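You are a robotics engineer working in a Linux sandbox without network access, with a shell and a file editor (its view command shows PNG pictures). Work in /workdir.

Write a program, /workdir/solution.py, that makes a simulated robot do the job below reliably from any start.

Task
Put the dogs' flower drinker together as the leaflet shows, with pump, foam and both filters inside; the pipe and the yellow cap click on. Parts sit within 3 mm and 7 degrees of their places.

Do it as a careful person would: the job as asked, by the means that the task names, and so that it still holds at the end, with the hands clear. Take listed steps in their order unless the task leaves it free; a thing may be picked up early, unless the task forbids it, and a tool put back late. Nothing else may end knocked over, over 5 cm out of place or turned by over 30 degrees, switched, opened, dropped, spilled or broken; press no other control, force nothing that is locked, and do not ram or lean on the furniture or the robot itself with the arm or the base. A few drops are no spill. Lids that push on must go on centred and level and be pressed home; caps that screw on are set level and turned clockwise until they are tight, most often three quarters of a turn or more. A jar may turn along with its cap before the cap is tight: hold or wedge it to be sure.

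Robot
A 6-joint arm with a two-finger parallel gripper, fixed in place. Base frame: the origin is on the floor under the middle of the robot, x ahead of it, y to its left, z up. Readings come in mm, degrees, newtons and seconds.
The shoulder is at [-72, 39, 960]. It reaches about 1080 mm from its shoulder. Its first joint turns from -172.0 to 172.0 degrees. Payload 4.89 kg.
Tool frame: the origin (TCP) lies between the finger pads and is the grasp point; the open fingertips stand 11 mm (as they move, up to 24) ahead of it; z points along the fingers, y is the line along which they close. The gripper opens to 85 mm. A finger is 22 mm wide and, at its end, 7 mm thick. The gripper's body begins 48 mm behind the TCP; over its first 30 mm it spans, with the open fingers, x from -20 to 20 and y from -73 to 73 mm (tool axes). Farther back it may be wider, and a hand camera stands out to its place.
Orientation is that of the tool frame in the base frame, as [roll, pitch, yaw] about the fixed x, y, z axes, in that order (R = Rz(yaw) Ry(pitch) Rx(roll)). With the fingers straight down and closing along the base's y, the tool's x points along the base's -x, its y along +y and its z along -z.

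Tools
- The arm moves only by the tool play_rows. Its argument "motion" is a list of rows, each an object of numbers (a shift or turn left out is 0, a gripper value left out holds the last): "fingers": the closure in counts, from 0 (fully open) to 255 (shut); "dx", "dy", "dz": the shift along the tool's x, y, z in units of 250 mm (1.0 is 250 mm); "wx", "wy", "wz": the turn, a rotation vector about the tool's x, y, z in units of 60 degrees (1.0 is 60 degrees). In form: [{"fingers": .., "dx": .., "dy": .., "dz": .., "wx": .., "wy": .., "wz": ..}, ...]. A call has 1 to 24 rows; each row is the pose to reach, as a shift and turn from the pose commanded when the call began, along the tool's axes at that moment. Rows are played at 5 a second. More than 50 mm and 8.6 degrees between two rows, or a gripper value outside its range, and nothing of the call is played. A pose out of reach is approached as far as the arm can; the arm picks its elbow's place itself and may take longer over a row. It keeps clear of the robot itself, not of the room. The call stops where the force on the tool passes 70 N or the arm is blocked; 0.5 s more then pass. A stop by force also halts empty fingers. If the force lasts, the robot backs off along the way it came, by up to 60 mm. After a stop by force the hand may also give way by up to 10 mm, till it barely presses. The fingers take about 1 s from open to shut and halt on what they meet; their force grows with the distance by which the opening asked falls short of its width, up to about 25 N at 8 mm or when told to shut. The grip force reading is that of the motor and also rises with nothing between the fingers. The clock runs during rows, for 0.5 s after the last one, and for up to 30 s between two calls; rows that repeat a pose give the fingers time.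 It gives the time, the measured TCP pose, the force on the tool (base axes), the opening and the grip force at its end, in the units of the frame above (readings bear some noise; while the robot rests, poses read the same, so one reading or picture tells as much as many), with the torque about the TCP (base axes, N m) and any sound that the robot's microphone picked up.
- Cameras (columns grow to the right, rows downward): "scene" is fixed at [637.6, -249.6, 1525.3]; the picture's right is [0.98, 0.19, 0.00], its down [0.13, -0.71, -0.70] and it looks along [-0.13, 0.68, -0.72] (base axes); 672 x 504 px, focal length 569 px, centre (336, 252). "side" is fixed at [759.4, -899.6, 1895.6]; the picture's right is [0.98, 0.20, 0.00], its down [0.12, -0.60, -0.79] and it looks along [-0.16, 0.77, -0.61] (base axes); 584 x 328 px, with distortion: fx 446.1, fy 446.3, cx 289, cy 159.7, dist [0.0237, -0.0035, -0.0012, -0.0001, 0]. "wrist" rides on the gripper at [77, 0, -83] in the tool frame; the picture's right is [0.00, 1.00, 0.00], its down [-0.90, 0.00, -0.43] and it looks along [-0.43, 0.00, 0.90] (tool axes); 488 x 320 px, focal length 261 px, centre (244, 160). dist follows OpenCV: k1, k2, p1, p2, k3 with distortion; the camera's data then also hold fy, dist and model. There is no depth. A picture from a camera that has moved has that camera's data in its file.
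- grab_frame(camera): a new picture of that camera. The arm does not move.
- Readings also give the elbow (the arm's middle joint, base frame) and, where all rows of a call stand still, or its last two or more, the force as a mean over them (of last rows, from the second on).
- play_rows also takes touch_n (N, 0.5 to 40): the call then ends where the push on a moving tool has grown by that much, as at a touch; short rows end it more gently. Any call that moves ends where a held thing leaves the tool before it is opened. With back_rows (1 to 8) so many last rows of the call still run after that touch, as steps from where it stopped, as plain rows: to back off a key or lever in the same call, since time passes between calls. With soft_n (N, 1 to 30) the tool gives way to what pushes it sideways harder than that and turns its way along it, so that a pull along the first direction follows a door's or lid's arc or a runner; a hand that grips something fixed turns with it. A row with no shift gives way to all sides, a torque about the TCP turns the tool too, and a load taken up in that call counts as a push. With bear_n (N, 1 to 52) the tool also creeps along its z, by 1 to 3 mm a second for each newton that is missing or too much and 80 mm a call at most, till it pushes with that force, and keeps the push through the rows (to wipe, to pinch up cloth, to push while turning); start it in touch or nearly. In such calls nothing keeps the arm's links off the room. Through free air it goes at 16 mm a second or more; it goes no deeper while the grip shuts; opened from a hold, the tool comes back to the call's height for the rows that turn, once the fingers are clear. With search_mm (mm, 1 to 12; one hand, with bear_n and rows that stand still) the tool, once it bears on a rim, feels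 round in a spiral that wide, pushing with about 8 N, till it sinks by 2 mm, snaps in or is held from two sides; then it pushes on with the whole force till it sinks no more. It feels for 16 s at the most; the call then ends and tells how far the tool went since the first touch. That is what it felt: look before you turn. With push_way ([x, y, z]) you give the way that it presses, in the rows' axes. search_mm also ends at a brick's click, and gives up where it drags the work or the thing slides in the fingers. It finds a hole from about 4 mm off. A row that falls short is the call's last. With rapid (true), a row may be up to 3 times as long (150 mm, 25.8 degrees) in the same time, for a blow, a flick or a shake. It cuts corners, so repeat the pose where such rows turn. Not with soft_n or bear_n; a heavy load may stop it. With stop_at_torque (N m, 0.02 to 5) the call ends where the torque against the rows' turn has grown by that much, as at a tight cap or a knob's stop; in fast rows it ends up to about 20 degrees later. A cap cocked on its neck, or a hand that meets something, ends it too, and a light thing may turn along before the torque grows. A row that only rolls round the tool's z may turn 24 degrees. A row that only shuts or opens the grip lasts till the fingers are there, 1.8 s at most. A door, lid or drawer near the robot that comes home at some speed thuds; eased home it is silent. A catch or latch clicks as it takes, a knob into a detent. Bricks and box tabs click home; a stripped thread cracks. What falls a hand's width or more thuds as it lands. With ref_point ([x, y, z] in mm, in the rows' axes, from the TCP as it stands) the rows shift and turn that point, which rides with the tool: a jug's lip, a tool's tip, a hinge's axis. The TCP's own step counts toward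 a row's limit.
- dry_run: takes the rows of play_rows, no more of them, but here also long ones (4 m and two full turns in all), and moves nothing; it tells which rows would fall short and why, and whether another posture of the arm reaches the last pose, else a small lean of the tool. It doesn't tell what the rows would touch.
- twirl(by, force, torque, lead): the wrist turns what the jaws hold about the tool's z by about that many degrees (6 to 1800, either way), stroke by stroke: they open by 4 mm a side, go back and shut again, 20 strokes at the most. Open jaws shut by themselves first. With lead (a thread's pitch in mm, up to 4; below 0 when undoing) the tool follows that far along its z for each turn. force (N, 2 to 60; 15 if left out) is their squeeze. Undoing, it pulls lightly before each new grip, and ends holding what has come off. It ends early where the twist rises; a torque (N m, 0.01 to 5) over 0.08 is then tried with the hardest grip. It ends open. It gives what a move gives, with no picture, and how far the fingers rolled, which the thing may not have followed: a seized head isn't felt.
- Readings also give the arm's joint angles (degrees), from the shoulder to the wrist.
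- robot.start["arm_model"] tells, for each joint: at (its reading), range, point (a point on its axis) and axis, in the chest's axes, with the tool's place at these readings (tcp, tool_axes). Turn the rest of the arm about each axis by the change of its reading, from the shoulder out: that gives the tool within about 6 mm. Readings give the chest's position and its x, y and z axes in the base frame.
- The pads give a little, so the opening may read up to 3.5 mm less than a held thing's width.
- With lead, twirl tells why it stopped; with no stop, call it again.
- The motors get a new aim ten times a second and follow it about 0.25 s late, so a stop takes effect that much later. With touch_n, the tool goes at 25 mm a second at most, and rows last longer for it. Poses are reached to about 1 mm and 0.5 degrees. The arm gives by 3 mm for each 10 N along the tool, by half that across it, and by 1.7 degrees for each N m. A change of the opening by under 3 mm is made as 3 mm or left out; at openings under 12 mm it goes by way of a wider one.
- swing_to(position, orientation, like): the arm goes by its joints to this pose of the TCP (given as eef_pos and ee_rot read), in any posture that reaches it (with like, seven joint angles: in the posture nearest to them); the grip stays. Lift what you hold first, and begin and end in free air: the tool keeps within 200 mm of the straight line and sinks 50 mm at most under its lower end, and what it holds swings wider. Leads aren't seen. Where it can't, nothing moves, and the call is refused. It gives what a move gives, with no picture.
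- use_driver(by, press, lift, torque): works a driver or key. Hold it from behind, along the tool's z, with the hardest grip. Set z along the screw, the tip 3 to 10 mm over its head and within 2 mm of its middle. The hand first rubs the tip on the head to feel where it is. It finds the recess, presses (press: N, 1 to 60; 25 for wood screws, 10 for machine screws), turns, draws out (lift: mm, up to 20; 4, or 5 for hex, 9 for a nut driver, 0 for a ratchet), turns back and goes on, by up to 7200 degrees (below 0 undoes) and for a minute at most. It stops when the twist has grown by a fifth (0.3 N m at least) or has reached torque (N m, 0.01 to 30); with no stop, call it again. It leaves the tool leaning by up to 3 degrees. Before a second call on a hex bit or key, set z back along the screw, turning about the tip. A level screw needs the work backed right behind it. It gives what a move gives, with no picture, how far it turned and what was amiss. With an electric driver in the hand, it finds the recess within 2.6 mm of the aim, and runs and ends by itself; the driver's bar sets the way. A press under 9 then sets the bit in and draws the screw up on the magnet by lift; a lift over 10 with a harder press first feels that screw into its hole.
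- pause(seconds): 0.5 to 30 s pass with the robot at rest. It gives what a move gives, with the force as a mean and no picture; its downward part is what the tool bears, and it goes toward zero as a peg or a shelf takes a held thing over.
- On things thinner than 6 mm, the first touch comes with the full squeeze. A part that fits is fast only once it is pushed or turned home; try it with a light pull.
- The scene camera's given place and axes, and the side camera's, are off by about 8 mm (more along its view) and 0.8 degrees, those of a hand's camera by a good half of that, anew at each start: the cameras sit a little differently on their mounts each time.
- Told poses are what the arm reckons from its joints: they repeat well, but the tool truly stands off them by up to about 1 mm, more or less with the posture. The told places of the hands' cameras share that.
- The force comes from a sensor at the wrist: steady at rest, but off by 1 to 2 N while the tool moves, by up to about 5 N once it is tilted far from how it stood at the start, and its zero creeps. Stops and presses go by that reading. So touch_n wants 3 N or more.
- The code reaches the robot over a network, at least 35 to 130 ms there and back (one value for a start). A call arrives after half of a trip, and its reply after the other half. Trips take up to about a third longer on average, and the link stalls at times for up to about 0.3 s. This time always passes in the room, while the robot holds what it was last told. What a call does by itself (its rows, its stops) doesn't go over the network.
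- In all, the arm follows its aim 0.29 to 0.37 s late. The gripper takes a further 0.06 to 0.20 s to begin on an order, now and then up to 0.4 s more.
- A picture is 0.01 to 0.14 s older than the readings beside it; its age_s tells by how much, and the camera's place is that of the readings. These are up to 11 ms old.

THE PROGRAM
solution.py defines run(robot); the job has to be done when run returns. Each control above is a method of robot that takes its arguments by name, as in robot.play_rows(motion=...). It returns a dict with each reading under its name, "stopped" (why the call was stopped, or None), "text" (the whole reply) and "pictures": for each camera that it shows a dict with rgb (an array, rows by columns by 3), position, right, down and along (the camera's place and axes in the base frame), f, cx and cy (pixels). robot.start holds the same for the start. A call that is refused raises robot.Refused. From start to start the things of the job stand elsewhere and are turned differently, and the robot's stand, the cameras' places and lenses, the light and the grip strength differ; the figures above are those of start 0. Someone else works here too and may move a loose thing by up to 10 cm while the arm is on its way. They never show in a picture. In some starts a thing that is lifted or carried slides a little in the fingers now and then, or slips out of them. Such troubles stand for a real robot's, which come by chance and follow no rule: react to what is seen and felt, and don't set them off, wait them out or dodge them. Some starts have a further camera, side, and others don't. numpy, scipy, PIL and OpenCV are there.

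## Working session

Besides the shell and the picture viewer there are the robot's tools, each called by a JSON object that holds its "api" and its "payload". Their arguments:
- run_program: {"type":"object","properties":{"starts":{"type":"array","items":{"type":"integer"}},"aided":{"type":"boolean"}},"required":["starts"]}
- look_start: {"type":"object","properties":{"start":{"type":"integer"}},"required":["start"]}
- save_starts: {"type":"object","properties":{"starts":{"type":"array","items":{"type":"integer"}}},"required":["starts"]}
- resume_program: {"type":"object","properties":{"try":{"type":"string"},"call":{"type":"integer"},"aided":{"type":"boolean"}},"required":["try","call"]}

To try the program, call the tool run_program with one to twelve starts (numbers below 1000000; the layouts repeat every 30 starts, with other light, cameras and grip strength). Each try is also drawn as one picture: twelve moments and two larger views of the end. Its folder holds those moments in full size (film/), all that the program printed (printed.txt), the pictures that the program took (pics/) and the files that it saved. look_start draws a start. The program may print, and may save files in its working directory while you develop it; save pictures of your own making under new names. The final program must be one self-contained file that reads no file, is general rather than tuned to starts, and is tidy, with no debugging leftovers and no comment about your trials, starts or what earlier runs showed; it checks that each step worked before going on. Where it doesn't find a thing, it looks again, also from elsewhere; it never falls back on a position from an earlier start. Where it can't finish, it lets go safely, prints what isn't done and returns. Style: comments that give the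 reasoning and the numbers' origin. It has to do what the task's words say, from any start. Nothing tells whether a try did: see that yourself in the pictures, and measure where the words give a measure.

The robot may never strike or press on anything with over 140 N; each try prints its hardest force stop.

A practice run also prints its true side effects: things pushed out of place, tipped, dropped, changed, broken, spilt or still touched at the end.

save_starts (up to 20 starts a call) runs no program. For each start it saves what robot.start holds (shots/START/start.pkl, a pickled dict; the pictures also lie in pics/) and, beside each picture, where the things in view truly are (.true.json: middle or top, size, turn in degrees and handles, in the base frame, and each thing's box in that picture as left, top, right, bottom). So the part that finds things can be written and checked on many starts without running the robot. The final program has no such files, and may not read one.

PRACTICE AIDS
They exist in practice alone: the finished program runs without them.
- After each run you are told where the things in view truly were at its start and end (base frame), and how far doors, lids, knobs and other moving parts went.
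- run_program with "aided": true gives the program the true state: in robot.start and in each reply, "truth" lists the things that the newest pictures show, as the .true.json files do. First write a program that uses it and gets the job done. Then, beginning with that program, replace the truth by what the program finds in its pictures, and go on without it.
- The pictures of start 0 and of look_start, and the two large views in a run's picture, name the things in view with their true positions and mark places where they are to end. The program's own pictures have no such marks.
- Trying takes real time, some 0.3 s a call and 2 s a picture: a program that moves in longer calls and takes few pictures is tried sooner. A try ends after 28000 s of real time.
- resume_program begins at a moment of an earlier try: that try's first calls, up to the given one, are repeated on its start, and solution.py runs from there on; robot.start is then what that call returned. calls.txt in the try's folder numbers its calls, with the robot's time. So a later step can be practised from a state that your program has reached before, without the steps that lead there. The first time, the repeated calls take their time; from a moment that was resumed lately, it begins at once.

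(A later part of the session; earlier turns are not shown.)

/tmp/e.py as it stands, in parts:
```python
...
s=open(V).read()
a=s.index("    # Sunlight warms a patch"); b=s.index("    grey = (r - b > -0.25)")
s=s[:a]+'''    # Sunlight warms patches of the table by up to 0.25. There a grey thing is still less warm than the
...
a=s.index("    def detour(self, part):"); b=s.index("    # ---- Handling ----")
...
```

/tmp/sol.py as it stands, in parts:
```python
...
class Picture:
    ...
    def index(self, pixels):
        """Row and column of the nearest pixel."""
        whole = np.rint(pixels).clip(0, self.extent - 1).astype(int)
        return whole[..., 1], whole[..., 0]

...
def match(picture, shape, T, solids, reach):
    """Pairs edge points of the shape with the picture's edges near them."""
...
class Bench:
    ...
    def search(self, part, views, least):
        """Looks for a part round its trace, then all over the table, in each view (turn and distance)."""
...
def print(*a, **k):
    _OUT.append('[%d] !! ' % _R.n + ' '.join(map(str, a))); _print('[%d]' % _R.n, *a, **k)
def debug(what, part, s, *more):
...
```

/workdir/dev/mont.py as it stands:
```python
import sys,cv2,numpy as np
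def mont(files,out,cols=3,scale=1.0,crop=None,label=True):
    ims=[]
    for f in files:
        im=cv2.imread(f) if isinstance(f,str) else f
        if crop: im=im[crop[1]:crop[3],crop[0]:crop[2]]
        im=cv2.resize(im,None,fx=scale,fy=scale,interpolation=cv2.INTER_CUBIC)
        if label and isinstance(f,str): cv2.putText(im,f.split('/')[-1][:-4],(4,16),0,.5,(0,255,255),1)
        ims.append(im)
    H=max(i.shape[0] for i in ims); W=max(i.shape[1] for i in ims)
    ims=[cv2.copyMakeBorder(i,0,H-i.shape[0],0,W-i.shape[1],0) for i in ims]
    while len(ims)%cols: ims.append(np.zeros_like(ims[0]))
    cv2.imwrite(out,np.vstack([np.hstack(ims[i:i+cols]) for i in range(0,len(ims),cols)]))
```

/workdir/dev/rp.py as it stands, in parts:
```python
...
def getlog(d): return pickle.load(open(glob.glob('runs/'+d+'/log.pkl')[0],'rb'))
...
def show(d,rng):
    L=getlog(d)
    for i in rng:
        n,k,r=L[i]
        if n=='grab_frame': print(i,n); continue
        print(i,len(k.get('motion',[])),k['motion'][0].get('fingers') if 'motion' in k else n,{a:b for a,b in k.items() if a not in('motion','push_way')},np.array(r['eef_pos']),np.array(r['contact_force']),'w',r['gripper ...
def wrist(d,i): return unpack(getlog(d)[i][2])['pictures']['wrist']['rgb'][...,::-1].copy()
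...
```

```bash
cd /workdir; export OMP_NUM_THREADS=1; python3 dev/judge.py 034; echo; sed -n 28,110p runs/034_start68/debug.txt | cut -c1-220
```

```text
034_start57 8 foam 0.5/0/0 pump 0.5/1/0 pipe 1.0/0/0 pan 0.0/0/0 filter 1.3/0/0 deck 0.0/1/0 ring 0.0/0/0 cap 1.0/0/0
034_start58 8 foam 0.7/0/0 pump 1.3/0/0 pipe 1.0/0/0 pan 0.0/0/0 filter 1.1/0/0 deck 1.0/0/0 ring 0.0/0/0 cap 1.0/0/0
034_start59 8 foam 0.5/0/0 pump 0.9/1/0 pipe 0.0/0/0 pan 1.0/1/0 filter 1.7/1/0 deck 1.0/1/0 ring 1.0/1/0 cap 0.0/0/0
034_start60 8 foam 0.5/0/0 pump 0.3/0/0 pipe 0.0/0/0 pan 0.0/0/0 filter 0.9/1/0 deck 1.0/0/0 ring 0.0/0/0 cap 0.0/0/0
034_start61 8 foam 0.5/0/0 pump 0.7/0/0 pipe 0.0/0/0 pan 0.0/0/0 filter 1.2/1/0 deck 1.0/0/0 ring 1.0/0/0 cap 0.0/0/0
034_start62 8 foam 1.9/0/0 pump 1.0/0/0 pipe 1.0/0/0 pan 1.4/0/0 filter 1.0/0/0 deck 1.4/0/0 ring 2.0/1/0 cap 1.0/0/0
034_start63 8 foam 1.0/0/0 pump 0.4/1/0 pipe 1.0/0/0 pan 1.0/0/0 filter 0.7/2/0 deck 2.0/0/0 ring 1.0/2/0 cap 1.0/0/0
034_start64 8 foam 0.9/0/0 pump 0.5/0/0 pipe 0.0/0/0 pan 0.0/0/0 filter 1.0/0/0 deck 1.0/0/0 ring 1.0/0/0 cap 0.0/0/0
034_start65 8 foam 0.4/0/0 pump 1.0/0/0 pipe 1.0/0/0 pan 1.0/0/0 filter 0.3/0/0 deck 1.0/0/0 ring 1.0/0/0 cap 1.0/0/0
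034_start66 8 foam 0.7/0/0 pump 0.9/0/0 pipe 1.0/0/0 pan 1.0/0/0 filter 0.2/0/0 deck 2.0/1/0 ring 1.0/3/0 cap 1.0/0/0
034_start67 8 foam 0.8/0/0 pump 0.7/0/0 pipe 0.0/0/0 pan 1.0/0/0 filter 1.7/0/0 deck 1.0/0/0 ring 0.0/0/0 cap 0.0/0/0
034_start68 2 foam 0.2/0/0 pump 1.1/0/0

[39] follow basin m0.83 s0.83 c1.76 v0.80 at [565.3 488.9 770.3] err [-1.7 -0.1 -0.7] tilt 0/0 [-0.1 -0.1  0.  -0.  -0.  -0. ]
[39] rival foam m0.48 s0.48 c1.08 v1.00 at [622.9 499.3 763.7] err [-1.1  0.3  0.7] tilt 0/15 [-1.   3.4  1.9 14.9  1.  -0.7]
[39] seated foam m0.84 s0.84 c1.15 v1.00 at [622.7 499.1 762.8] err [-1.3  0.1 -0.2] tilt 0/1 [-0.8 -0.4  0.4 -0.9  0.9  0.5]
[41] close pump m0.95 s0.95 c1.43 v1.00 at [293.9 683.4 759.8] err [-1.1  0.4 -4.2] tilt 0/1
[41] refresh pipe
[43] settle pump m0.92 s0.92 c1.43 v1.00 at [294.1 683.8 758.3] err [-0.9  0.8 -5.7] tilt 0/0 free 0.94 [ 0.3  0.   0.8  0.2 -1.2 -0. ] True
[46] grip pump 36.0 [84.8  0.   0. ] [0.5 0.3 0.3] 0.0
[49] held slid pump m0.79 s0.81 c1.07 v0.73 at [572.  490.1 836.9] err [-1.   0.1 -5.1] tilt 0/0 [-1.1 -0.4 -1.  -0.  -0.1  0.1] firm 0.81
[49] follow basin m0.71 s0.86 c1.99 v0.62 at [565.6 489.  770.3] err [-1.4  0.  -0.7] tilt 0/0 [-0.3 -0.1  0.  -0.   0.   0.1]
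[51] down pump [-0.8 -0.3 -1.3  0.1  0.1 -0.1] 1.4  True
[58] follow basin m0.75 s0.80 c1.91 v0.71 at [565.7 489.2 770.3] err [-1.3  0.2 -0.7] tilt 0/0 [-0.1 -0.2  0.   0.  -0.  -0.1]
[58] rival pump m0.65 s0.65 c1.33 v1.00 at [573.  490.8 764.8] err [-1.   0.8 -3.2] tilt 0/12 [  0.7  -3.4   2.8 -11.8  -0.7   0.1]
[58] seated pump m0.85 s0.85 c1.40 v1.00 at [573.3 490.5 762.8] err [-0.7  0.5 -5.2] tilt 0/0 [ 0.3 -0.   0.5  0.   0.2  0.2]
[60] search pipe m0.74 s0.83 c1.34 v1.00 at [445.8 588.1 788.2] err [14.8  7.1 36.2] tilt 93/29
[62] examine above pipe m0.89 s0.90 c1.31 v1.00 at [429.8 580.9 754. ] err [-1.2 -0.1  2. ] tilt 93/90
[64] examine pipe m0.77 s0.79 c1.31 v1.00 at [430.2 581.3 752.9] err [-0.8  0.3  0.9] tilt 93/94
[64] follow basin m0.43 s0.81 c1.88 v0.39 at [566.6 488.5 770.3] err [-0.4 -0.5 -0.7] tilt 0/0 [-0.8  0.8  0.  -0.  -0.   0. ]
[66] settle pipe m0.81 s0.81 c1.29 v1.00 at [429.4 581.  752. ] err [-1.6  0.   0. ] tilt 93/93 free 0.74 [-0.1 -0.  -0.  -0.  -0.1  0.5] True
[69] grip pipe 19.1 [38.3  6.2 -0.5] [0.1 0.2 0.2] 30.0
[77] close pipe m0.93 s0.93 c1.29 v1.00 at [401.7 638.8 753.8] err [-1.3 -0.2  1.8] tilt 93/92
[79] settle pipe m0.81 s0.81 c1.32 v1.00 at [401.  638.7 752. ] err [-2.  -0.3  0. ] tilt 93/93 free 0.83 [-0.6 -0.  -0.1 -0.  -2.   0. ] True
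[82] grip pipe 13.9 [172.6 -48.2   0.1] [-0.  -0.1 -0.3] 0.0
[86] held slid pipe m0.84 s0.84 c1.28 v0.75 at [568.2 491.1 856.8] err [ 1.2  2.1 -2.2] tilt 1/1 [ 0.9  0.6  5.   0.4  0.5 -0.6] firm 0.58
[86] follow basin m0.71 s0.86 c1.75 v0.62 at [565.2 488.6 770.3] err [-1.8 -0.4 -0.7] tilt 0/0 [ 1.4 -0.4 -0.   0.  -0.   0.1]
[88] down pipe [-6.   0.1 -5.7 -0.4 -0.1 -0.1] 3.0  True
[91] down pipe [-4.1 -0.5 -5.2  0.6 -0.5  0.6] 3.3  True
[95] down pipe [-3.3 -1.8 -3.2  2.5 -0.2  2.1] 2.5  True
[99] down pipe [-1.4 -3.7 -3.8  2.3 -0.3  2.1] 2.6  True
[102] down pipe [ 0.3 -5.8 -4.4  2.5 -0.3  2.3] 2.7  True
[103] push pipe [ 1.6 -5.5 -4.7  2.4 -1.4  2.3] 19.3 
[109] follow basin m0.78 s0.78 c1.94 v0.75 at [565.8 488.7 770.3] err [-1.2 -0.3 -0.7] tilt 0/0 [-0.7  0.1 -0.   0.   0.   0. ]
[109] seated pipe m0.00 s0.27 c0.00 v0.87 at [568.8 490.5 814.8] err [24.8 47.5 58.8] tilt 93/1 [-4.3 -1.5 -2.5 -0.4  1.4 -0. ]
[109] !! Trying again: the pipe does not sit right.
[111] close pipe
[113] examine above pipe m0.87 s0.88 c1.18 v1.00 at [542.5 442.8 758.6] err [-1.5 -0.2  2.6] tilt 93/90
[115] examine pipe m0.77 s0.81 c1.12 v1.00 at [542.5 442.8 758.4] err [-1.5 -0.2  2.4] tilt 93/91
[115] !! Trying again: no grasp works where it lies.
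[117] close pipe m0.90 s0.90 c1.15 v1.00 at [543.  442.8 757.3] err [-1.  -0.2  1.3] tilt 93/90
[117] !! Trying again: no grasp works where it lies.
[120] close pipe m0.97 s0.97 c1.18 v1.00 at [542.6 443.2 757. ] err [-1.4  0.2  1. ] tilt 93/89
[120] !! Trying again: no grasp works where it lies.
[123] close pipe m0.85 s0.85 c1.19 v1.00 at [542.9 442.7 757.3] err [-1.1 -0.3  1.3] tilt 93/89
[123] !! Trying again: no grasp works where it lies.
[126] close pipe m0.95 s0.95 c1.16 v1.00 at [542.8 443.1 756.9] err [-1.2  0.1  0.9] tilt 93/89
[126] !! Trying again: no grasp works where it lies.
[129] close pipe m0.90 s0.90 c1.11 v1.00 at [542.7 442.9 757.2] err [-1.3 -0.1  1.2] tilt 93/89
[129] !! Trying again: no grasp works where it lies.
[132] close pipe m0.91 s0.91 c1.15 v1.00 at [542.8 443.  757.3] err [-1.2 -0.   1.3] tilt 93/89
[132] !! Trying again: no grasp works where it lies.
[135] close pipe m0.92 s0.92 c1.19 v1.00 at [543.  442.8 757. ] err [-1.  -0.2  1. ] tilt 93/88
[135] !! Trying again: no grasp works where it lies.
[138] close pipe m0.88 s0.88 c1.16 v1.00 at [542.7 443.1 757.3] err [-1.3  0.1  1.3] tilt 93/88
[138] !! Trying again: no grasp works where it lies.
[141] close pipe m0.94 s0.94 c1.18 v1.00 at [542.9 442.9 757.2] err [-1.1 -0.1  1.2] tilt 93/88
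[141] !! Trying again: no grasp works where it lies.
[141] !! Giving up: the pipe could not be fitted. Not fitted: pipe, pan, filter, filter, deck, daisy, cap.
[141] !! cpu 77 calls 141
```

```bash
cd /workdir; grep -n "pipe\|tray" runs/034_start58/debug.txt | cut -c1-220 | head -60; cat dev/rp.py
```

```text
15:[17] survey pipe m0.99 s0.99 c1.32 v1.00 at [623.3 509.5 751.7] err [-0.7  1.5  2.7] tilt 93/93
19:[17] tray  m0.80 s0.80 c2.50 v0.86
20:[17] tray  m0.85 s0.86 c2.50 v0.74
39:[59] close pipe m0.92 s0.92 c1.32 v1.00 at [624.7 509.3 750.3] err [0.7 1.3 1.3] tilt 93/93
40:[62] settle pipe m0.87 s0.87 c1.30 v1.00 at [625.  509.  747.8] err [ 1.   1.  -1.2] tilt 93/93 free 0.89 [-1.5 -0.  -0.1 -0.  -0.5  0. ] True
41:[64] !! Trying again: the fingers met something at the pipe.
42:[68] close pipe m0.95 s0.95 c1.30 v1.00 at [624.9 509.4 749.9] err [0.9 1.4 0.9] tilt 93/93
43:[71] settle pipe m0.79 s0.79 c1.29 v1.00 at [624.9 508.7 747.8] err [ 0.9  0.7 -1.2] tilt 93/93 free 0.90 [-1.4 -0.  -0.1 -0.   0.1  0. ] True
44:[73] !! Trying again: the fingers met something at the pipe.
45:[77] close pipe m0.95 s0.95 c1.32 v1.00 at [625.  509.4 749.9] err [1.  1.4 0.9] tilt 93/92
46:[80] settle pipe m0.93 s0.93 c1.28 v1.00 at [625.3 509.2 747.8] err [ 1.3  1.2 -1.2] tilt 93/93 free 0.94 [-1.1  0.  -0.1  0.  -0.9 -0. ] True
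47:[82] !! Trying again: the fingers met something at the pipe.
48:[86] close pipe m0.93 s0.93 c1.27 v1.00 at [624.7 509.3 749.6] err [0.7 1.3 0.6] tilt 93/93
49:[89] settle pipe m0.90 s0.90 c1.30 v1.00 at [625.2 509.1 747.8] err [ 1.2  1.1 -1.2] tilt 93/93 free 0.87 [-1.1  0.  -0.1  0.  -0.6 -0. ] True
50:[91] !! Trying again: the fingers met something at the pipe.
51:[95] close pipe m0.94 s0.94 c1.30 v1.00 at [624.8 509.4 749.7] err [0.8 1.4 0.7] tilt 93/92
52:[98] settle pipe m0.87 s0.87 c1.29 v1.00 at [625.2 509.1 747.8] err [ 1.2  1.1 -1.2] tilt 93/93 free 0.91 [-1.   0.  -0.1  0.  -0.8 -0. ] True
53:[100] !! Trying again: the fingers met something at the pipe.
54:[104] close pipe m0.94 s0.94 c1.30 v1.00 at [624.8 509.1 749.7] err [0.8 1.1 0.7] tilt 93/93
55:[107] settle pipe m0.89 s0.89 c1.33 v1.00 at [624.9 509.2 747.8] err [ 0.9  1.2 -1.2] tilt 93/93 free 0.93 [-1.7  0.  -0.1  0.   0.1 -0. ] True
56:[109] !! Trying again: the fingers met something at the pipe.
57:[113] close pipe m0.90 s0.90 c1.28 v1.00 at [624.9 509.5 750.1] err [0.9 1.5 1.1] tilt 93/93
58:[116] settle pipe m0.89 s0.89 c1.28 v1.00 at [625.4 509.4 747.8] err [ 1.4  1.4 -1.2] tilt 93/93 free 0.90 [-1.2  0.  -0.1  0.  -1.  -0. ] True
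59:[118] !! Trying again: the fingers met something at the pipe.
60:[122] close pipe m0.96 s0.96 c1.32 v1.00 at [624.8 509.3 749.7] err [0.8 1.3 0.7] tilt 93/93
61:[125] settle pipe m0.78 s0.78 c1.31 v1.00 at [624.9 508.7 747.8] err [ 0.9  0.7 -1.2] tilt 93/93 free 0.89 [-1.4  0.  -0.1  0.  -0.2 -0. ] True
62:[127] !! Trying again: the fingers met something at the pipe.
63:[131] close pipe m0.93 s0.93 c1.27 v1.00 at [624.6 509.5 750.7] err [0.6 1.5 1.7] tilt 93/93
64:[134] settle pipe m0.82 s0.82 c1.29 v1.00 at [624.9 509.  747.8] err [ 0.9  1.  -1.2] tilt 93/93 free 0.85 [-2.   0.  -0.1  0.  -0.1 -0. ] True
65:[136] !! Trying again: the fingers met something at the pipe.
66:[140] close pipe m0.94 s0.94 c1.28 v1.00 at [624.6 509.3 749.9] err [0.6 1.3 0.9] tilt 93/93
67:[143] settle pipe m0.88 s0.88 c1.27 v1.00 at [625.5 509.2 747.8] err [ 1.5  1.2 -1.2] tilt 93/93 free 0.84 [-1.4  0.  -0.1  0.  -0.5 -0. ] True
68:[146] grip pipe 13.7 [-134.7  -40.2    0. ] [ 0.2  0.2 -0.1] 14.666666666666666
69:[151] held slid pipe m0.94 s0.94 c1.25 v0.76 at [747.5 381.7 860.2] err [ 0.5  0.7 -0.8] tilt 0/1 [ 0.2  0.8  0.8  0.4  0.4 -0.7] firm 0.85
71:[153] down pipe [-7.6  0.4 -5.4  0.1 -0.5 -0.1] -1.8  True
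72:[156] down pipe [-1.1  1.3  1.1  0.2 -0.2  0.1] 0.2  True
73:[157] push pipe [ 0.2  1.2  2.2  0.5 -1.1  0.1] 12.7 snap
75:[163] seated pipe m0.79 s0.79 c1.38 v1.00 at [746.3 382.  818. ] err [ 0.3  1.  -0. ] tilt 0/0 [-0.5  0.8  0.9  0.2  0.2 -0. ]
"""offline replay: from rp import *; g=replay('runs/007_start16')"""
import pickle,sys,glob,cv2,numpy as np
sys.path[:0]=['dev','.']
from mont import mont
class End(BaseException): pass
def unpack(r):
    r=dict(r)
    if r.get('pictures'): r['pictures']={k:dict(v,rgb=cv2.imdecode(v['rgb'],1)) for k,v in r['pictures'].items()}
    return r
def getlog(d): return pickle.load(open(glob.glob('runs/'+d+'/log.pkl')[0],'rb'))
class Fake:
    offline=True
    class Refused(Exception): pass
    def __init__(s,d,stop=None): s.L=getlog(d); s.start=unpack(s.L[0][2]); s.i=0; s.stop=stop or len(s.L)
    def __getattr__(s,name):
        def call(**k):
            s.i+=1
            if s.i>=s.stop: raise End('end')
            n,kk,r=s.L[s.i]
            if n!=name: raise End('diverged at %d: %s vs %s'%(s.i,name,n))
            if 'refused' in r: raise s.Refused(r['refused'])
            return unpack(r)
        return call
def source(d=None):
    return ''.join(open(f).read() for f in sorted(glob.glob('src/*.py'))+['dev/tail.py']) if d is None else open(glob.glob('runs/'+d+'/solution.py')[0]).read()
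def replay(d,stop=None,quiet=False,own=False,tail=12):
    g={'__name__':'sol'}; src=source(d if own else None); open('/tmp/sol.py','w').write(src); exec(compile(src,'/tmp/sol.py','exec'),g)
    if quiet: g['debug']=lambda *a:None
    g['_R']=g['_Logger'](Fake(d,stop)); loc={}
    try: g['_run'](g['_R'])
    except BaseException as e:
        print('->',repr(e)); tb=e.__traceback__
        if not isinstance(e,(End,g['Failed'])): import traceback; traceback.print_exc()
        while tb: loc.update(tb.tb_frame.f_locals if tb.tb_frame.f_code.co_name not in('call','replay') else {}); tb=tb.tb_next
    if not quiet: print('\n'.join(g['_OUT'][-tail:]))
    g['print']=print
    return {**g,**loc}
def draw(pic,items,size=500,box=None):
    U=[pic.edges_of(sh,T)[1] for sh,T in items]; u=np.vstack(U) if U else np.zeros((0,2))
    lo,hi=(u.min(0)-12,u.max(0)+12) if box is None and len(u) else (np.zeros(2),pic.extent)
    k=size/(hi-lo).max()
    im=cv2.warpAffine(pic.rgb[...,::-1].copy(),np.array([[k,0,-k*lo[0]],[0,k,-k*lo[1]]],float),tuple(((hi-lo)*k).astype(int)),flags=cv2.INTER_CUBIC).clip(0,255).astype(np.uint8)
    for u,c in zip(U,[(0,0,255),(0,255,255),(255,0,255),(0,255,0)]*9):
        for a in (u-lo)*k: cv2.circle(im,tuple((a*16).astype(int)),14,c,-1,cv2.LINE_AA,4)
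    return im
np.set_printoptions(suppress=True,precision=1,linewidth=200)
def show(d,rng):
    L=getlog(d)
    for i in rng:
        n,k,r=L[i]
        if n=='grab_frame': print(i,n); continue
        print(i,len(k.get('motion',[])),k['motion'][0].get('fingers') if 'motion' in k else n,{a:b for a,b in k.items() if a not in('motion','push_way')},np.array(r['eef_pos']),np.array(r['contact_force']),'w',r['gripper_width'],'g',r['grasp_force'],'t',r['time_s'],(r['stopped'] or '')[:60],r.get('heard') or '')
def wrist(d,i): return unpack(getlog(d)[i][2])['pictures']['wrist']['rgb'][...,::-1].copy()
def marks(g,p,shape,T,solids=(),scale=2):
    im=cv2.resize(p.rgb[...,::-1].astype(np.uint8),None,fx=scale,fy=scale,interpolation=cv2.INTER_CUBIC)
    m=g['match'](p,shape,T,solids,1.5)
    if m:
        for a,f in zip(p.project(g['apply'](T,m['points'])),m['found']): cv2.circle(im,tuple(((a+.5)*scale).astype(int)),2,(0,255,0) if f else (0,0,255),-1)
    return im
def picture(g,d,i,L=None):
    L=L or getlog(d); j=i
    while 'eef_pos' not in L[j][2]: j-=1
    r=L[j][2]; T=g['pose'](r['eef_pos'],*r['ee_rot'][::-1])
    return g['Picture'](unpack(L[i][2])['pictures']['wrist'],g['bench'].cameras['wrist'],g['placed_solids'](g['finger_solids'](r['gripper_width']),T))
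```

```bash
cd /workdir; export OMP_NUM_THREADS=1; cat dev/mont.py; python3 - <<'E'
import sys; sys.path[:0]=['dev']
from rp import *
show('034_start68',range(79,110))
print()
show('034_start58',list(range(60,67))+list(range(143,148)))
import cv2
ims=[wrist('034_start68',i) for i in (86,115,117)]+[wrist('034_start58',i) for i in (59,62,143)]
ims=[cv2.resize(i,None,fx=1.3,fy=1.3) for i in ims]
cv2.imwrite('v/a.png',np.vstack([np.hstack(ims[:3]),np.hstack(ims[3:])]))
E
```

```text
import sys,cv2,numpy as np
def mont(files,out,cols=3,scale=1.0,crop=None,label=True):
    ims=[]
    for f in files:
        im=cv2.imread(f) if isinstance(f,str) else f
        if crop: im=im[crop[1]:crop[3],crop[0]:crop[2]]
        im=cv2.resize(im,None,fx=scale,fy=scale,interpolation=cv2.INTER_CUBIC)
        if label and isinstance(f,str): cv2.putText(im,f.split('/')[-1][:-4],(4,16),0,.5,(0,255,255),1)
        ims.append(im)
    H=max(i.shape[0] for i in ims); W=max(i.shape[1] for i in ims)
    ims=[cv2.copyMakeBorder(i,0,H-i.shape[0],0,W-i.shape[1],0) for i in ims]
    while len(ims)%cols: ims.append(np.zeros_like(ims[0]))
    cv2.imwrite(out,np.vstack([np.hstack(ims[i:i+cols]) for i in range(0,len(ims),cols)]))
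79 grab_frame
80 4 182.65895953757226 {} [374.8 642.1 807.6] [3.1 0.3 1.4] w 24.1 g 0.0 t 202.6  
81 8 None {'touch_n': 5} [374.7 642.  770.1] [3.1 0.9 2. ] w 24.1 g 0.1 t 205.0  
82 2 239.87878787878788 {} [374.7 642.  770. ] [3.1 0.6 2.2] w 13.9 g 30.6 t 206.8  
83 3 None {} [374.6 641.8 795. ] [3.1 0.3 1.3] w 13.9 g 30.1 t 208.1  
84 24 None {} [512.1 513.4 899.9] [0.3 0.4 0.6] w 13.9 g 30.3 t 213.9  
85 8 None {} [551.3 476.7 886.4] [1.9 0.8 2.2] w 13.9 g 30.8 t 216.2  
86 grab_frame
87 1 None {} [549.5 473.8 882.8] [1.8 0.2 2.3] w 13.9 g 29.9 t 217.7  
88 9 None {'touch_n': 6} [548.4 473.8 855. ] [1.7 0.5 3. ] w 13.9 g 30.3 t 220.0 stopped in row 8: the force on the tool changed by as much a 
89 5 None {'bear_n': 9, 'search_mm': 2} [548.  472.9 853.2] [1.3 2.1 9. ] w 13.9 g 30.3 t 237.4  
90 2 None {} [548.4 472.8 853.3] [1.8 1.3 5.9] w 13.9 g 30.2 t 238.5  
91 3 None {'touch_n': 6} [548.  472.7 853.3] [2.5 0.1 3.3] w 13.9 g 30.3 t 239.7 stopped in row 3: the force on the tool changed by as much a 
92 5 None {'bear_n': 9, 'search_mm': 3.5} [548.8 472.5 851.3] [ 0.5 -0.1  9.8] w 13.6 g 30.7 t 257.1  
93 2 None {} [548.7 473.  851.4] [0.3 0.2 6.9] w 13.6 g 30.2 t 258.3  
94 2 None {} [548.9 472.2 851.4] [1.6 0.9 2.3] w 13.6 g 30.0 t 259.4  
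95 3 None {'touch_n': 6} [549.5 472.3 851.3] [1.9 0.2 2.5] w 13.6 g 30.5 t 260.7 stopped in row 3: the force on the tool changed by as much a 
96 5 None {'bear_n': 9, 'search_mm': 2} [549.3 470.3 850.4] [2.5 2.6 8.9] w 13.6 g 30.6 t 278.0  
97 2 None {} [549.4 469.7 850.4] [3.3 1.8 5.7] w 13.6 g 30.5 t 279.2  
98 2 None {} [549.5 469.8 850.5] [2.6 1.2 4.3] w 13.6 g 30.4 t 280.4  
99 3 None {'touch_n': 6} [549.4 469.7 850.4] [1.9 0.7 2.6] w 13.6 g 30.7 t 281.6 stopped in row 3: the force on the tool changed by as much a 
100 5 None {'bear_n': 9, 'search_mm': 3.5} [550.2 467.7 849.3] [3.1 2.  9.1] w 13.6 g 30.5 t 299.0  
101 2 None {} [549.6 467.3 849.5] [3.  1.5 4.4] w 13.6 g 30.7 t 300.1  
102 2 None {'touch_n': 6} [549.5 467.1 849.5] [1.8 0.4 2.7] w 13.6 g 30.6 t 301.3 stopped in row 2: the force on the tool changed by as much a 
103 2 None {'touch_n': 20} [548.5 466.6 848.8] [-0.1 -1.1 19.3] w 13.6 g 30.6 t 302.4  
104 2 182.65895953757226 {} [548.5 466.5 849. ] [2.3 0.9 1.8] w 24.9 g 0.1 t 304.4  
105 4 None {} [549.9 467.  884.2] [2.1 0.5 1.5] w 24.9 g 0.0 t 306.0  
106 grab_frame
107 2 None {} [549.8 467.  900.2] [2.3 0.7 1.1] w 24.9 g 0.0 t 307.4  
108 12 0.5988023952095887 {} [585.8 509.1 911.1] [-0.7 -0.1 -0.5] w 85.3 g 0.1 t 310.6  
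109 grab_frame

60 24 0.5988023952095887 {} [611.4 495.7 815.1] [-2.7 -1.5 -1.7] w 85.2 g 0.0 t 149.3  
61 5 0.5988023952095887 {} [605.8 490.9 813. ] [-2.4 -1.8 -1.7] w 85.2 g 0.0 t 150.9  
62 grab_frame
63 4 182.65895953757226 {} [607.2 490.4 803. ] [-3.1 -1.8 -1.7] w 24.0 g 0.0 t 152.5  
64 8 None {'touch_n': 5} [606.4 489.9 769. ] [-2.9 -2.4 -0.9] w 24.0 g 0.0 t 155.1 stopped in row 8: the force on the tool changed by as much a 
65 4 None {} [606.1 489.8 808.9] [-2.6 -1.8 -2.2] w 24.0 g 0.0 t 156.5  
66 24 0.5988023952095887 {} [640.3 522.8 808.8] [0.4 1.1 0.9] w 84.7 g 0.0 t 162.1  
143 grab_frame
144 4 182.65895953757226 {} [608.4 491.9 804. ] [-2.1 -1.7 -0.9] w 24.0 g 0.1 t 333.0  
145 8 None {'touch_n': 5} [608.5 491.9 769.6] [-1.9 -2.7  3.2] w 24.0 g 0.6 t 335.2  
146 2 239.87878787878788 {} [608.8 492.3 767.2] [-1.4 -1.8 -1.4] w 13.7 g 29.0 t 337.3  
147 3 None {} [608.8 492.3 792.1] [-2.  -2.2 -1.5] w 13.7 g 29.1 t 338.6  
```

View /workdir/v/a.png

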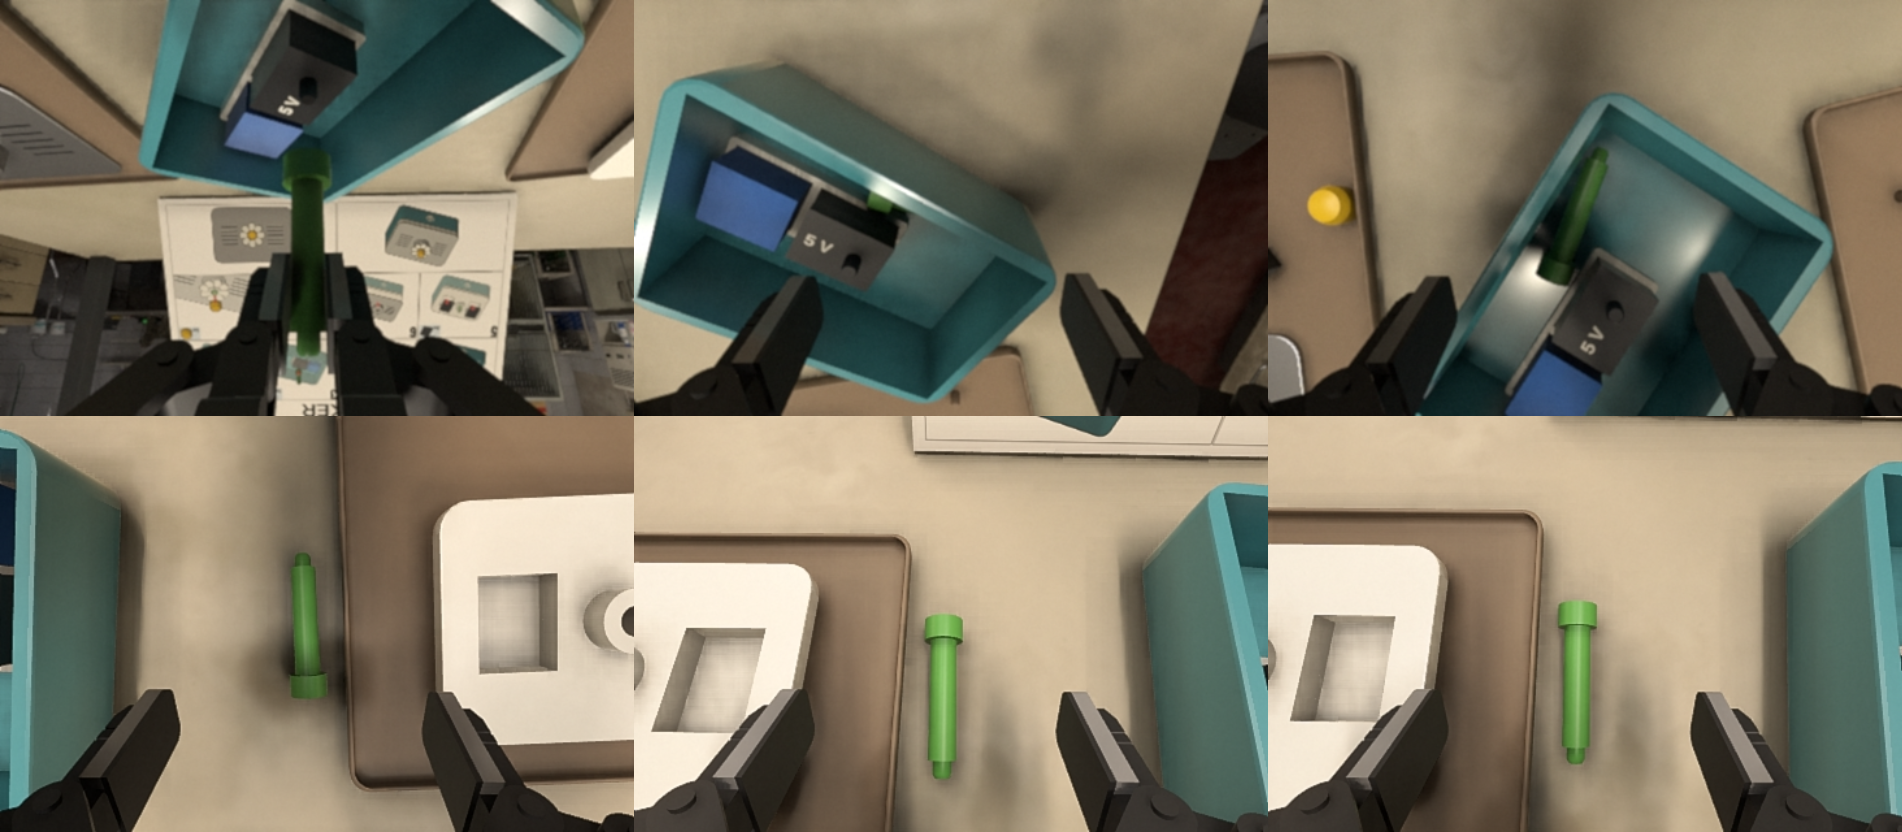

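```bash
cd /workdir; export OMP_NUM_THREADS=1; cat > dev/stat_put.py <<'E'
import glob,re,sys,collections,numpy as np
num=lambda s:[float(x) for x in re.findall(r'-?\d+\.?\d*',s)]
rows=collections.defaultdict(list)
for f in sorted(glob.glob('runs/0[2-9]*/debug.txt')):
    L=open(f).read().splitlines()
    for i,l in enumerate(L):
        m=re.match(r'\[(\d+)\] held slid (\w+) m\S+ s(\S+) c\S+ v\S+ at \[.*?\] err \[(.*?)\] tilt (\S+) \[(.*?)\] firm (\S+)',l)
        if not m or i+1>=len(L) or 'follow' not in L[i+1]: continue
        b=re.search(r'err \[(.*?)\]',L[i+1])
        if not b: continue
        downs=[]; j=i+2
        while j<len(L) and re.search(r'\] (down|push|>>)',L[j]):
            if '] down' in L[j] or '] push' in L[j]: downs.append(L[j])
            j+=1
        e=np.array(num(m[4]))-num(b[1])
        rows[m[2]].append((f.split('/')[1],m[1],float(m[3]),float(m[7]),e,np.array(num(m[6])),m[5],sum('] down' in d for d in downs),any('snap' in d for d in downs)))
np.set_printoptions(precision=1,suppress=True)
for k,v in rows.items(): print(k,len(v),sorted(collections.Counter(r[7] for r in v).items()),'xy err p50/p90/max',np.percentile([np.hypot(*r[4][:2]) for r in v],[50,90,100]))
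for k in sys.argv[1:]:
    for r in rows[k]:
        if r[7]!=1 or np.linalg.norm(r[5][:3])>2.5 or (k in('pipe','cap') and not r[8]): print(k,*r)
E
python3 dev/stat_put.py pipe; cat runs/0[2-9]*/debug.txt | grep '!! ' | grep -v "cpu\|put together" | sed 's/^\[[0-9]*\] //; s/row [0-9]*/row N/' | cut -c1-90 | sort | uniq -c | sort -rn
```

```text
foam 53 [(1, 47), (2, 5), (3, 1)] xy err p50/p90/max [0.6 1.6 8.6]
pump 55 [(1, 52), (2, 1), (3, 2)] xy err p50/p90/max [0.6 1.  1.9]
pipe 54 [(1, 37), (2, 13), (3, 2), (4, 1), (5, 1)] xy err p50/p90/max [1.3 2.5 9.2]
pan 54 [(0, 2), (1, 28), (2, 22), (3, 2)] xy err p50/p90/max [0.7 1.6 8.8]
filter 100 [(1, 100)] xy err p50/p90/max [0.7 1.1 1.7]
deck 51 [(1, 28), (2, 7), (3, 9), (4, 7)] xy err p50/p90/max [1.  3.  5.7]
daisy 49 [(1, 25), (2, 17), (3, 6), (4, 1)] xy err p50/p90/max [0.6 1.3 2. ]
cap 49 [(1, 49)] xy err p50/p90/max [0.8 1.2 1.9]
pipe 020_start13 66 0.95 0.81 [ 1.8  2.7 -1.3] [ 1.6  0.4  2.2  0.2  0.1 -0.2] 1/0 2 True
pipe 020_start7 64 0.94 0.77 [2.7 1.1 0.4] [ 0.4  0.4  2.1 -0.3  3.8  0.4] 4/4 2 True
pipe 023_start31 83 0.86 0.75 [0.4 0.7 0.4] [ 0.3 -1.   0.1 -0.3  1.3  0.5] 1/1 2 True
pipe 023_start32 87 0.8 0.73 [1.6 1.3 0.9] [ 0.3 -0.4  1.2 -0.  -0.7  0.1] 1/1 2 True
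pipe 023_start34 67 0.73 0.73 [ 0.1 -1.1  1. ] [ 1.6  0.1  0.  -0.1  0.   0.1] 1/0 2 True
pipe 023_start38 80 0.93 0.82 [-0.4 -0.4  0.4] [ 2.3  0.4 -0.5 -0.6  0.5  0.5] 1/1 2 True
pipe 023_start40 83 0.96 0.74 [ 1.1  0.7 -1.1] [ 2.5  0.9  0.   0.2 -1.2 -0.3] 1/1 2 True
pipe 026_start33 81 0.81 0.71 [ 2.   1.6 -0.5] [-0.1  0.4  1.8 -0.1 -0.2  0.1] 1/0 2 True
pipe 026_start36 67 0.95 0.8 [-1.  -1.2  1.3] [-0.7  0.7  2.  -0.4  0.9  0.2] 2/1 2 True
pipe 026_start37 94 0.79 0.7 [ 1.9  1.6 -0.7] [ 0.2 -0.8  4.3  0.1 -1.2  0.2] 1/1 4 False
pipe 026_start37 108 0.74 0.47 [ 7.8  4.9 -2.2] [-7.1  0.1  1.   0.5 -1.6 -0.6] 7/2 3 False
pipe 026_start43 69 0.93 0.8 [ 0.7  0.  -0.2] [ 1.   0.8  1.8 -0.5 -0.3  0.4] 1/1 1 False
pipe 032_start218 82 0.88 0.79 [1.5 1.1 0.1] [-0.1  1.3  2.6 -0.   2.2 -0.4] 1/2 1 True
pipe 032_start223 85 0.93 0.93 [0.5 1.1 0.1] [ 2.3  1.2 -0.2  0.1  0.1 -0.1] 1/0 2 True
pipe 032_start36 71 0.84 0.84 [-0.8 -0.7  1.1] [ 0.5  0.7 -0.1 -0.2  0.   0.2] 1/0 2 True
pipe 032_start49 82 0.87 0.87 [ 3.3 -0.7 -0.5] [-0.3  0.3 -0.1 -0.1 -0.   0.1] 1/0 3 True
pipe 033_start223 72 0.83 0.83 [1.2 0.5 0.9] [ 2.5  1.1 -0.2  0.   0.1 -0. ] 2/0 1 True
pipe 033_start36 88 0.95 0.95 [-0.7 -0.3  1.2] [ 0.9  0.1  0.4 -0.1 -0.   0.1] 2/0 2 True
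pipe 033_start54 82 0.84 0.74 [-0.7  0.1  0.8] [ 2.6  1.3  0.1 -0.1  1.8 -0.2] 1/2 1 True
pipe 034_start58 151 0.94 0.85 [1.2 1.  0.1] [ 0.2  0.8  0.8  0.4  0.4 -0.7] 0/1 2 True
pipe 034_start68 86 0.84 0.58 [ 3.   2.5 -1.5] [ 0.9  0.6  5.   0.4  0.5 -0.6] 1/1 5 False
     18 !! Trying again: a move was stopped in row N: the held thing left the tool; the commanded 
     12 !! Trying again: no grasp works where it lies.
     10 !! Trying again: the fingers met something at the pipe.
      7 !! Looking again: the basin is not where it was.
      6 !! Trying again: the filter has moved.
      4 !! Trying again: the fingers got no good hold of the filter.
      4 !! Trying again: the fingers got no good hold of the daisy.
      3 !! Trying again: the daisy does not sit right.
      2 !! Trying again: the pan did not go home.
      1 !! way[-1], goal, 22), opening)
      1 !! Trying again: the pipe does not sit right.
      1 !! Trying again: the pipe does not lie in the fingers as it should.
      1 !! Trying again: the fingers missed the foam.
      1 !! Trying again: the fingers met something at the cap.
      1 !! Trying again: the fingers got no good hold of the pump.
      1 !! Trying again: the fingers got no good hold of the foam.
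      1 !! Trying again: the filter has slipped out.
      1 !! Trying again: the filter does not sit right.
      1 !! Trying again: the deck has moved.
      1 !! Giving up: the pipe could not be fitted. Not fitted: pipe, pan, filter, filter, deck, d
      1 !! Giving up: the filter was not found. Not fitted: filter, filter, deck, daisy, cap.
      1 !! Giving up: the filter could not be fitted. Not fitted: filter, deck, daisy, cap.
      1 !! Giving up: the basin's place could not be measured. Not fitted: foam, pump, pipe, pan, 
```

```bash
cd /workdir; export OMP_NUM_THREADS=1; grep -h "\] \(down\|push\|held slid\|click\|seated\) pipe\|!!" runs/026_start37/debug.txt runs/026_start43/debug.txt runs/032_start49/debug.txt | cut -c1-200; python3 - <<'E'
import sys,glob,re; sys.path[:0]=['dev']
from rp import *
num=lambda s:[float(x) for x in re.findall(r'-?\d+\.?\d*',s)]
from scipy.spatial.transform import Rotation as Ro
for f in sorted(glob.glob('runs/0[2-9]*/debug.txt')):
    ls=[l for l in open(f).read().splitlines() if re.search(r'\] (down|push|held slid) pipe',l)]
    if not ls: continue
    L=getlog(f.split('/')[1]); out=''
    for l in ls:
        if 'held' in l:
            m=re.search(r's(\d\.\d+) .*tilt \S+ \[(.*?)\] firm (\S+)',l); out+=' |s%s/%s slid x%.1f z%.1f w%.1f:'%(m[1],m[3],*np.array(num(m[2]))[[0,2,4]]); continue
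        n=int(l[1:l.index(']')]); R=Ro.from_euler('xyz',L[n][2]['ee_rot'],degrees=True).as_matrix()
        d=R@np.array(num(l.split('pipe')[1])[:3]); u=R[:,2]*(1,1,0); u/=np.linalg.norm(u)
        out+=' (%.1f %.1f %.1f)%s'%(d@u,d@R[:,1],d[2],'!' if 'snap' in l else 'p' if 'push' in l else '')
    print(f.split('/')[1],out)
E
```

```text
[63] !! Trying again: a move was stopped in row 3: the held thing left the tool; the commanded pose is now the measured one.
[94] held slid pipe m0.79 s0.79 c1.09 v0.80 at [576.8 410.4 858.7] err [ 2.8  1.4 -1.3] tilt 1/1 [ 0.2 -0.8  4.3  0.1 -1.2  0.2] firm 0.70
[96] down pipe [-7.2 -0.4 -5.6 -0.   0.   0.1] 1.0  True
[99] down pipe [-3.9  1.1 -4.4 -1.2 -0.4 -0.7] 0.4  True
[102] down pipe [-2.   0.9 -3.  -1.  -0.1 -0.9] 0.8  True
[104] down pipe [ 5.4  0.5  2.9 -0.5 -1.  -0.2] 4.7  False
[108] held slid pipe m0.73 s0.74 c1.26 v0.74 at [577.7 411.7 867.2] err [ 8.7  4.7 -2.8] tilt 7/2 [-7.1  0.1  1.   0.5 -1.6 -0.6] firm 0.47
[110] down pipe [-5.4 -0.3 -4.9  0.1  0.1  0.1] 0.8  True
[113] down pipe [-3.6 -0.3 -3.9  0.1 -0.3 -0.2] -0.1  True
[115] down pipe [ 4.   0.3  0.8 -0.7 -1.5 -1.1] 1.2  True
[116] push pipe [ 5.3  0.1  0.8 -0.7 -2.8 -1.2] 19.5 
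[122] seated pipe m0.74 s0.74 c1.32 v1.00 at [573.2 409.6 819.2] err [ 1.2 -0.4  0.2] tilt 0/1 [-0.5  0.7  1.8  0.1  0.5  0. ]
[127] click pipe [-0.2 -0.4  1.5 -0.   0.  -0. ] 3.4 snap
[131] seated pipe m0.78 s0.78 c1.30 v1.00 at [573.3 409.3 818.8] err [ 0.3 -0.7  0.8] tilt 0/0 [-0.2 -0.1  1.4 -0.1  0.1  0. ]
[209] !! Trying again: the fingers got no good hold of the daisy.
[259] !! The drinker is put together.
[259] !! cpu 77 calls 259
[69] held slid pipe m0.93 s0.93 c1.28 v0.83 at [712.9 462.2 859.8] err [-0.1  1.2 -0.2] tilt 1/1 [ 1.   0.8  1.8 -0.5 -0.3  0.4] firm 0.80
[71] down pipe [-0.5  0.1 -0.1  0.  -0.2 -0.1] 1.4  True
[72] push pipe [-0.2  0.1  0.5  0.1 -1.1 -0.2] 15.2 
[78] seated pipe m0.85 s0.85 c1.37 v1.00 at [711.2 460.6 819.3] err [-0.8  0.6  0.3] tilt 0/0 [-1.3  0.1  1.3  0.2  0.4  0. ]
[84] click pipe [-0.8 -0.2  1.3 -0.2  0.1  0.1] 2.2 snap
[88] seated pipe m0.88 s0.88 c1.34 v1.00 at [711.5 460.7 819.8] err [-1.5  0.7  1.8] tilt 0/0 [-0.9  0.1  1.7  0.   0.   0. ]
[203] !! The drinker is put together.
[203] !! cpu 63 calls 203
[82] held slid pipe m0.80 s0.87 c1.01 v0.69 at [529.8 384.4 862.6] err [-0.2  0.4 -0.4] tilt 1/0 [-0.3  0.3 -0.1 -0.1 -0.   0.1] firm 0.87
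[84] down pipe [-7.8 -0.2 -5.2  0.1 -0.2 -0.2] -1.8  True
[87] down pipe [-6.1 -0.4 -2.8  0.9 -0.2  0.6] -2.5  True
[89] down pipe [ 2.2 -1.   3.8  0.5 -1.  -0.1] -1.4  True
[90] push pipe [ 3.3 -1.9  5.2  0.5 -1.9 -0.2] 14.9 snap
[96] seated pipe m0.65 s0.65 c1.33 v0.90 at [529.6 384.6 817.7] err [-0.4  0.6 -0.3] tilt 0/1 [-0.7 -0.4 -0.7 -0.7  0.8  0. ]
[214] !! The drinker is put together.
[214] !! cpu 52 calls 214
020_start13  |s0.95/0.81 slid x1.6 z2.2 w0.1: (0.1 -0.1 10.4) (0.1 -1.1 -0.1) (0.8 -0.8 -2.4)!
020_start18  |s0.86/0.86 slid x0.9 z0.2 w0.0: (0.1 -0.3 1.5)!
020_start21  |s0.84/0.84 slid x0.7 z-0.4 w0.1: (0.6 -0.4 1.8) (-0.1 -0.9 0.4)!
020_start26  |s0.87/0.84 slid x-0.3 z0.3 w1.6: (0.3 -0.0 1.4) (0.9 -0.1 -0.2)!
020_start27  |s0.89/0.82 slid x0.1 z-0.3 w2.0: (0.3 -0.1 0.9)!
020_start7  |s0.94/0.77 slid x0.4 z2.1 w3.8: (0.5 -0.7 9.3) (0.1 1.9 1.2) (1.1 1.5 -1.1)!
023_start30  |s0.92/0.92 slid x0.9 z0.3 w0.0: (0.2 0.2 1.5) (-0.0 -0.2 -2.2)!
023_start31  |s0.86/0.75 slid x0.3 z0.1 w1.3: (0.6 -0.3 10.2) (1.1 -1.1 -0.2) (1.2 -1.0 -2.1)!
023_start32  |s0.80/0.73 slid x0.3 z1.2 w-0.7: (0.1 -0.3 11.0) (1.5 -0.7 1.1) (2.0 -1.0 -0.5)!
023_start34  |s0.73/0.73 slid x1.6 z0.0 w0.0: (0.4 -0.1 10.5) (2.1 0.9 0.0) (1.7 0.4 -1.7)!
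023_start38  |s0.93/0.82 slid x2.3 z-0.5 w0.5: (1.2 -0.4 10.1) (0.4 -1.6 -1.6) (0.6 -1.0 -3.7)!
023_start39  |s0.81/0.81 slid x-0.6 z-0.6 w0.0: (-0.4 -0.5 2.6) (-0.6 -0.2 0.8)!
023_start40  |s0.96/0.74 slid x2.5 z0.0 w-1.2: (0.4 0.3 9.5) (1.2 -0.5 -0.2) (1.0 -0.6 -1.8)!
026_start33  |s0.81/0.71 slid x-0.1 z1.8 w-0.2: (-0.2 -0.4 9.0) (0.5 -1.0 -0.7)!
026_start35  |s0.88/0.71 slid x2.1 z0.4 w0.1: (1.3 0.0 1.3) (1.1 0.3 -0.3)!
026_start36  |s0.95/0.80 slid x-0.7 z2.0 w0.9: (0.1 0.3 10.3) (-1.6 1.0 -0.7) (-1.4 0.6 -2.5)!
026_start37  |s0.79/0.70 slid x0.2 z4.3 w-1.2: (0.0 -0.4 9.1) (-1.1 1.1 5.8) (-1.1 0.9 3.4) (-0.9 0.5 -6.1) |s0.74/0.47 slid x-7.1 z1.0 w-1.6: (-0.3 -0.3 7.3) (-0.7 -0.3 5.3) (-1.8 0.3 -3.6) (-2.5 0.1 -4.7)p
026_start41  |s0.90/0.90 slid x1.7 z0.4 w0.1: (0.3 -0.3 2.1) (-0.2 -0.1 0.7)!
026_start42  |s0.79/0.79 slid x1.3 z0.7 w-0.0: (0.4 -0.3 2.1) (0.3 -0.3 0.6)!
026_start43  |s0.93/0.80 slid x1.0 z1.8 w-0.3: (0.3 0.1 0.4) (0.5 0.1 -0.2)p
026_start44  |s0.81/0.81 slid x0.5 z-0.6 w0.1: (-0.1 0.5 1.6) (0.2 -0.4 -1.8)!
026_start45  |s0.87/0.82 slid x0.1 z1.0 w-0.2: (-0.2 0.3 1.1) (0.2 -0.2 -0.8)!
026_start46  |s0.78/0.78 slid x0.5 z-0.2 w0.0: (-0.3 0.2 1.4) (0.3 0.1 -0.1)!
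026_start47  |s0.78/0.78 slid x-0.2 z-0.7 w0.1: (-0.1 -0.2 1.5) (-0.1 -0.1 -0.4)!
026_start48  |s0.91/0.91 slid x0.2 z0.2 w0.0: (0.3 0.3 1.3) (-0.2 0.6 -0.3)!
032_start218  |s0.88/0.79 slid x-0.1 z2.6 w2.2: (0.1 -0.0 1.3) (0.2 -0.0 -0.6)!
032_start223  |s0.93/0.93 slid x2.3 z-0.2 w0.1: (-0.2 0.2 10.4) (-0.4 1.6 0.3) (0.0 1.3 -1.4)!
032_start258  |s0.78/0.78 slid x1.7 z0.3 w0.0: (0.5 0.5 1.8) (1.0 0.5 0.2)!
032_start36  |s0.84/0.84 slid x0.5 z-0.1 w0.0: (0.9 0.1 10.3) (-1.8 -0.7 0.2) (-1.5 -0.4 -1.9)!
032_start47  |s0.89/0.89 slid x1.2 z-0.1 w0.0: (-0.1 -0.3 1.5) (-0.0 0.0 -0.9)!
032_start49  |s0.87/0.87 slid x-0.3 z-0.1 w-0.0: (0.5 -0.2 9.4) (1.4 -0.4 6.6) (1.8 -1.0 -4.0) (2.4 -1.9 -5.7)!
032_start50  |s0.88/0.75 slid x0.6 z2.0 w0.3: (0.2 0.2 1.6) (-0.6 0.5 -0.2)!
032_start71294  |s0.83/0.83 slid x0.8 z-0.3 w0.0: (-0.1 0.3 2.3) (-0.2 0.5 0.7)!
033_start223  |s0.83/0.83 slid x2.5 z-0.2 w0.1: (-0.2 -0.1 1.8) (0.2 -0.0 -0.1)!
033_start36  |s0.44/0.44 slid x-0.1 z0.0 w-0.0: |s0.95/0.95 slid x0.9 z0.4 w-0.0: (0.6 0.3 11.0) (-1.5 -0.9 0.3) (-1.1 -0.7 -0.9)!
033_start51  |s0.90/0.90 slid x1.7 z0.0 w0.1: (0.4 -0.5 1.6) (0.4 -0.5 -0.1)!
033_start52  |s0.87/0.87 slid x1.2 z-0.1 w0.0: (-0.1 -0.1 0.4) (-0.4 0.2 -0.7)!
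033_start53  |s0.89/0.77 slid x0.5 z-1.3 w1.2: (-0.1 0.1 1.9) (-0.2 0.4 0.2)!
033_start54  |s0.84/0.74 slid x2.6 z0.1 w1.8: (0.0 -0.1 1.6) (0.6 -0.0 0.2)!
033_start55  |s0.81/0.81 slid x-0.4 z0.3 w-0.0: (0.3 0.3 1.5) (-0.1 0.1 -0.3)!
033_start56  |s0.87/0.74 slid x0.4 z0.3 w-0.1: (0.4 -0.3 1.1) (0.6 -0.2 -0.6)!
034_start57  |s0.89/0.89 slid x0.7 z-0.2 w0.0: (0.5 -0.0 0.6) (0.6 0.2 -2.3)!
034_start58  |s0.94/0.85 slid x0.2 z0.8 w0.4: (0.2 0.4 9.3) (1.6 1.3 0.2) (1.7 1.2 -1.4)!
034_start59  |s0.94/0.94 slid x1.3 z0.3 w-0.0: (0.0 -0.1 0.7)!
034_start60  |s0.88/0.88 slid x0.1 z-0.0 w0.0: (0.3 0.4 1.7) (0.7 0.3 -0.0)!
034_start61  |s0.90/0.84 slid x1.7 z1.0 w-0.5: (0.1 -0.5 1.3) (-0.1 -0.1 -0.0)!
034_start62  |s0.89/0.83 slid x0.3 z-0.6 w0.6: (0.8 -0.3 1.5) (0.6 -0.6 -0.2)!
034_start63  |s0.83/0.83 slid x0.5 z-0.2 w-0.0: (0.3 0.2 1.4) (-0.3 -0.1 -0.4)!
034_start64  |s0.93/0.93 slid x-0.4 z-0.2 w-0.0: (0.2 -0.0 1.1) (0.2 -0.0 -0.8)!
034_start65  |s0.92/0.92 slid x0.2 z-0.2 w0.0: (0.2 -0.3 1.5) (0.4 -0.0 -0.3)!
034_start66  |s0.88/0.88 slid x0.3 z-0.3 w0.0: (0.5 0.1 1.8) (0.8 0.2 0.2)!
034_start67  |s0.95/0.95 slid x-0.3 z-0.1 w-0.0: (0.2 0.6 0.2)!
034_start68  |s0.84/0.58 slid x0.9 z5.0 w0.5: (0.1 0.1 8.3) (-0.9 -0.5 6.5) (-0.0 -1.8 4.6) (-1.8 -3.7 3.6) (-3.4 -5.8 2.8) (-4.6 -5.5 1.9)p
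```

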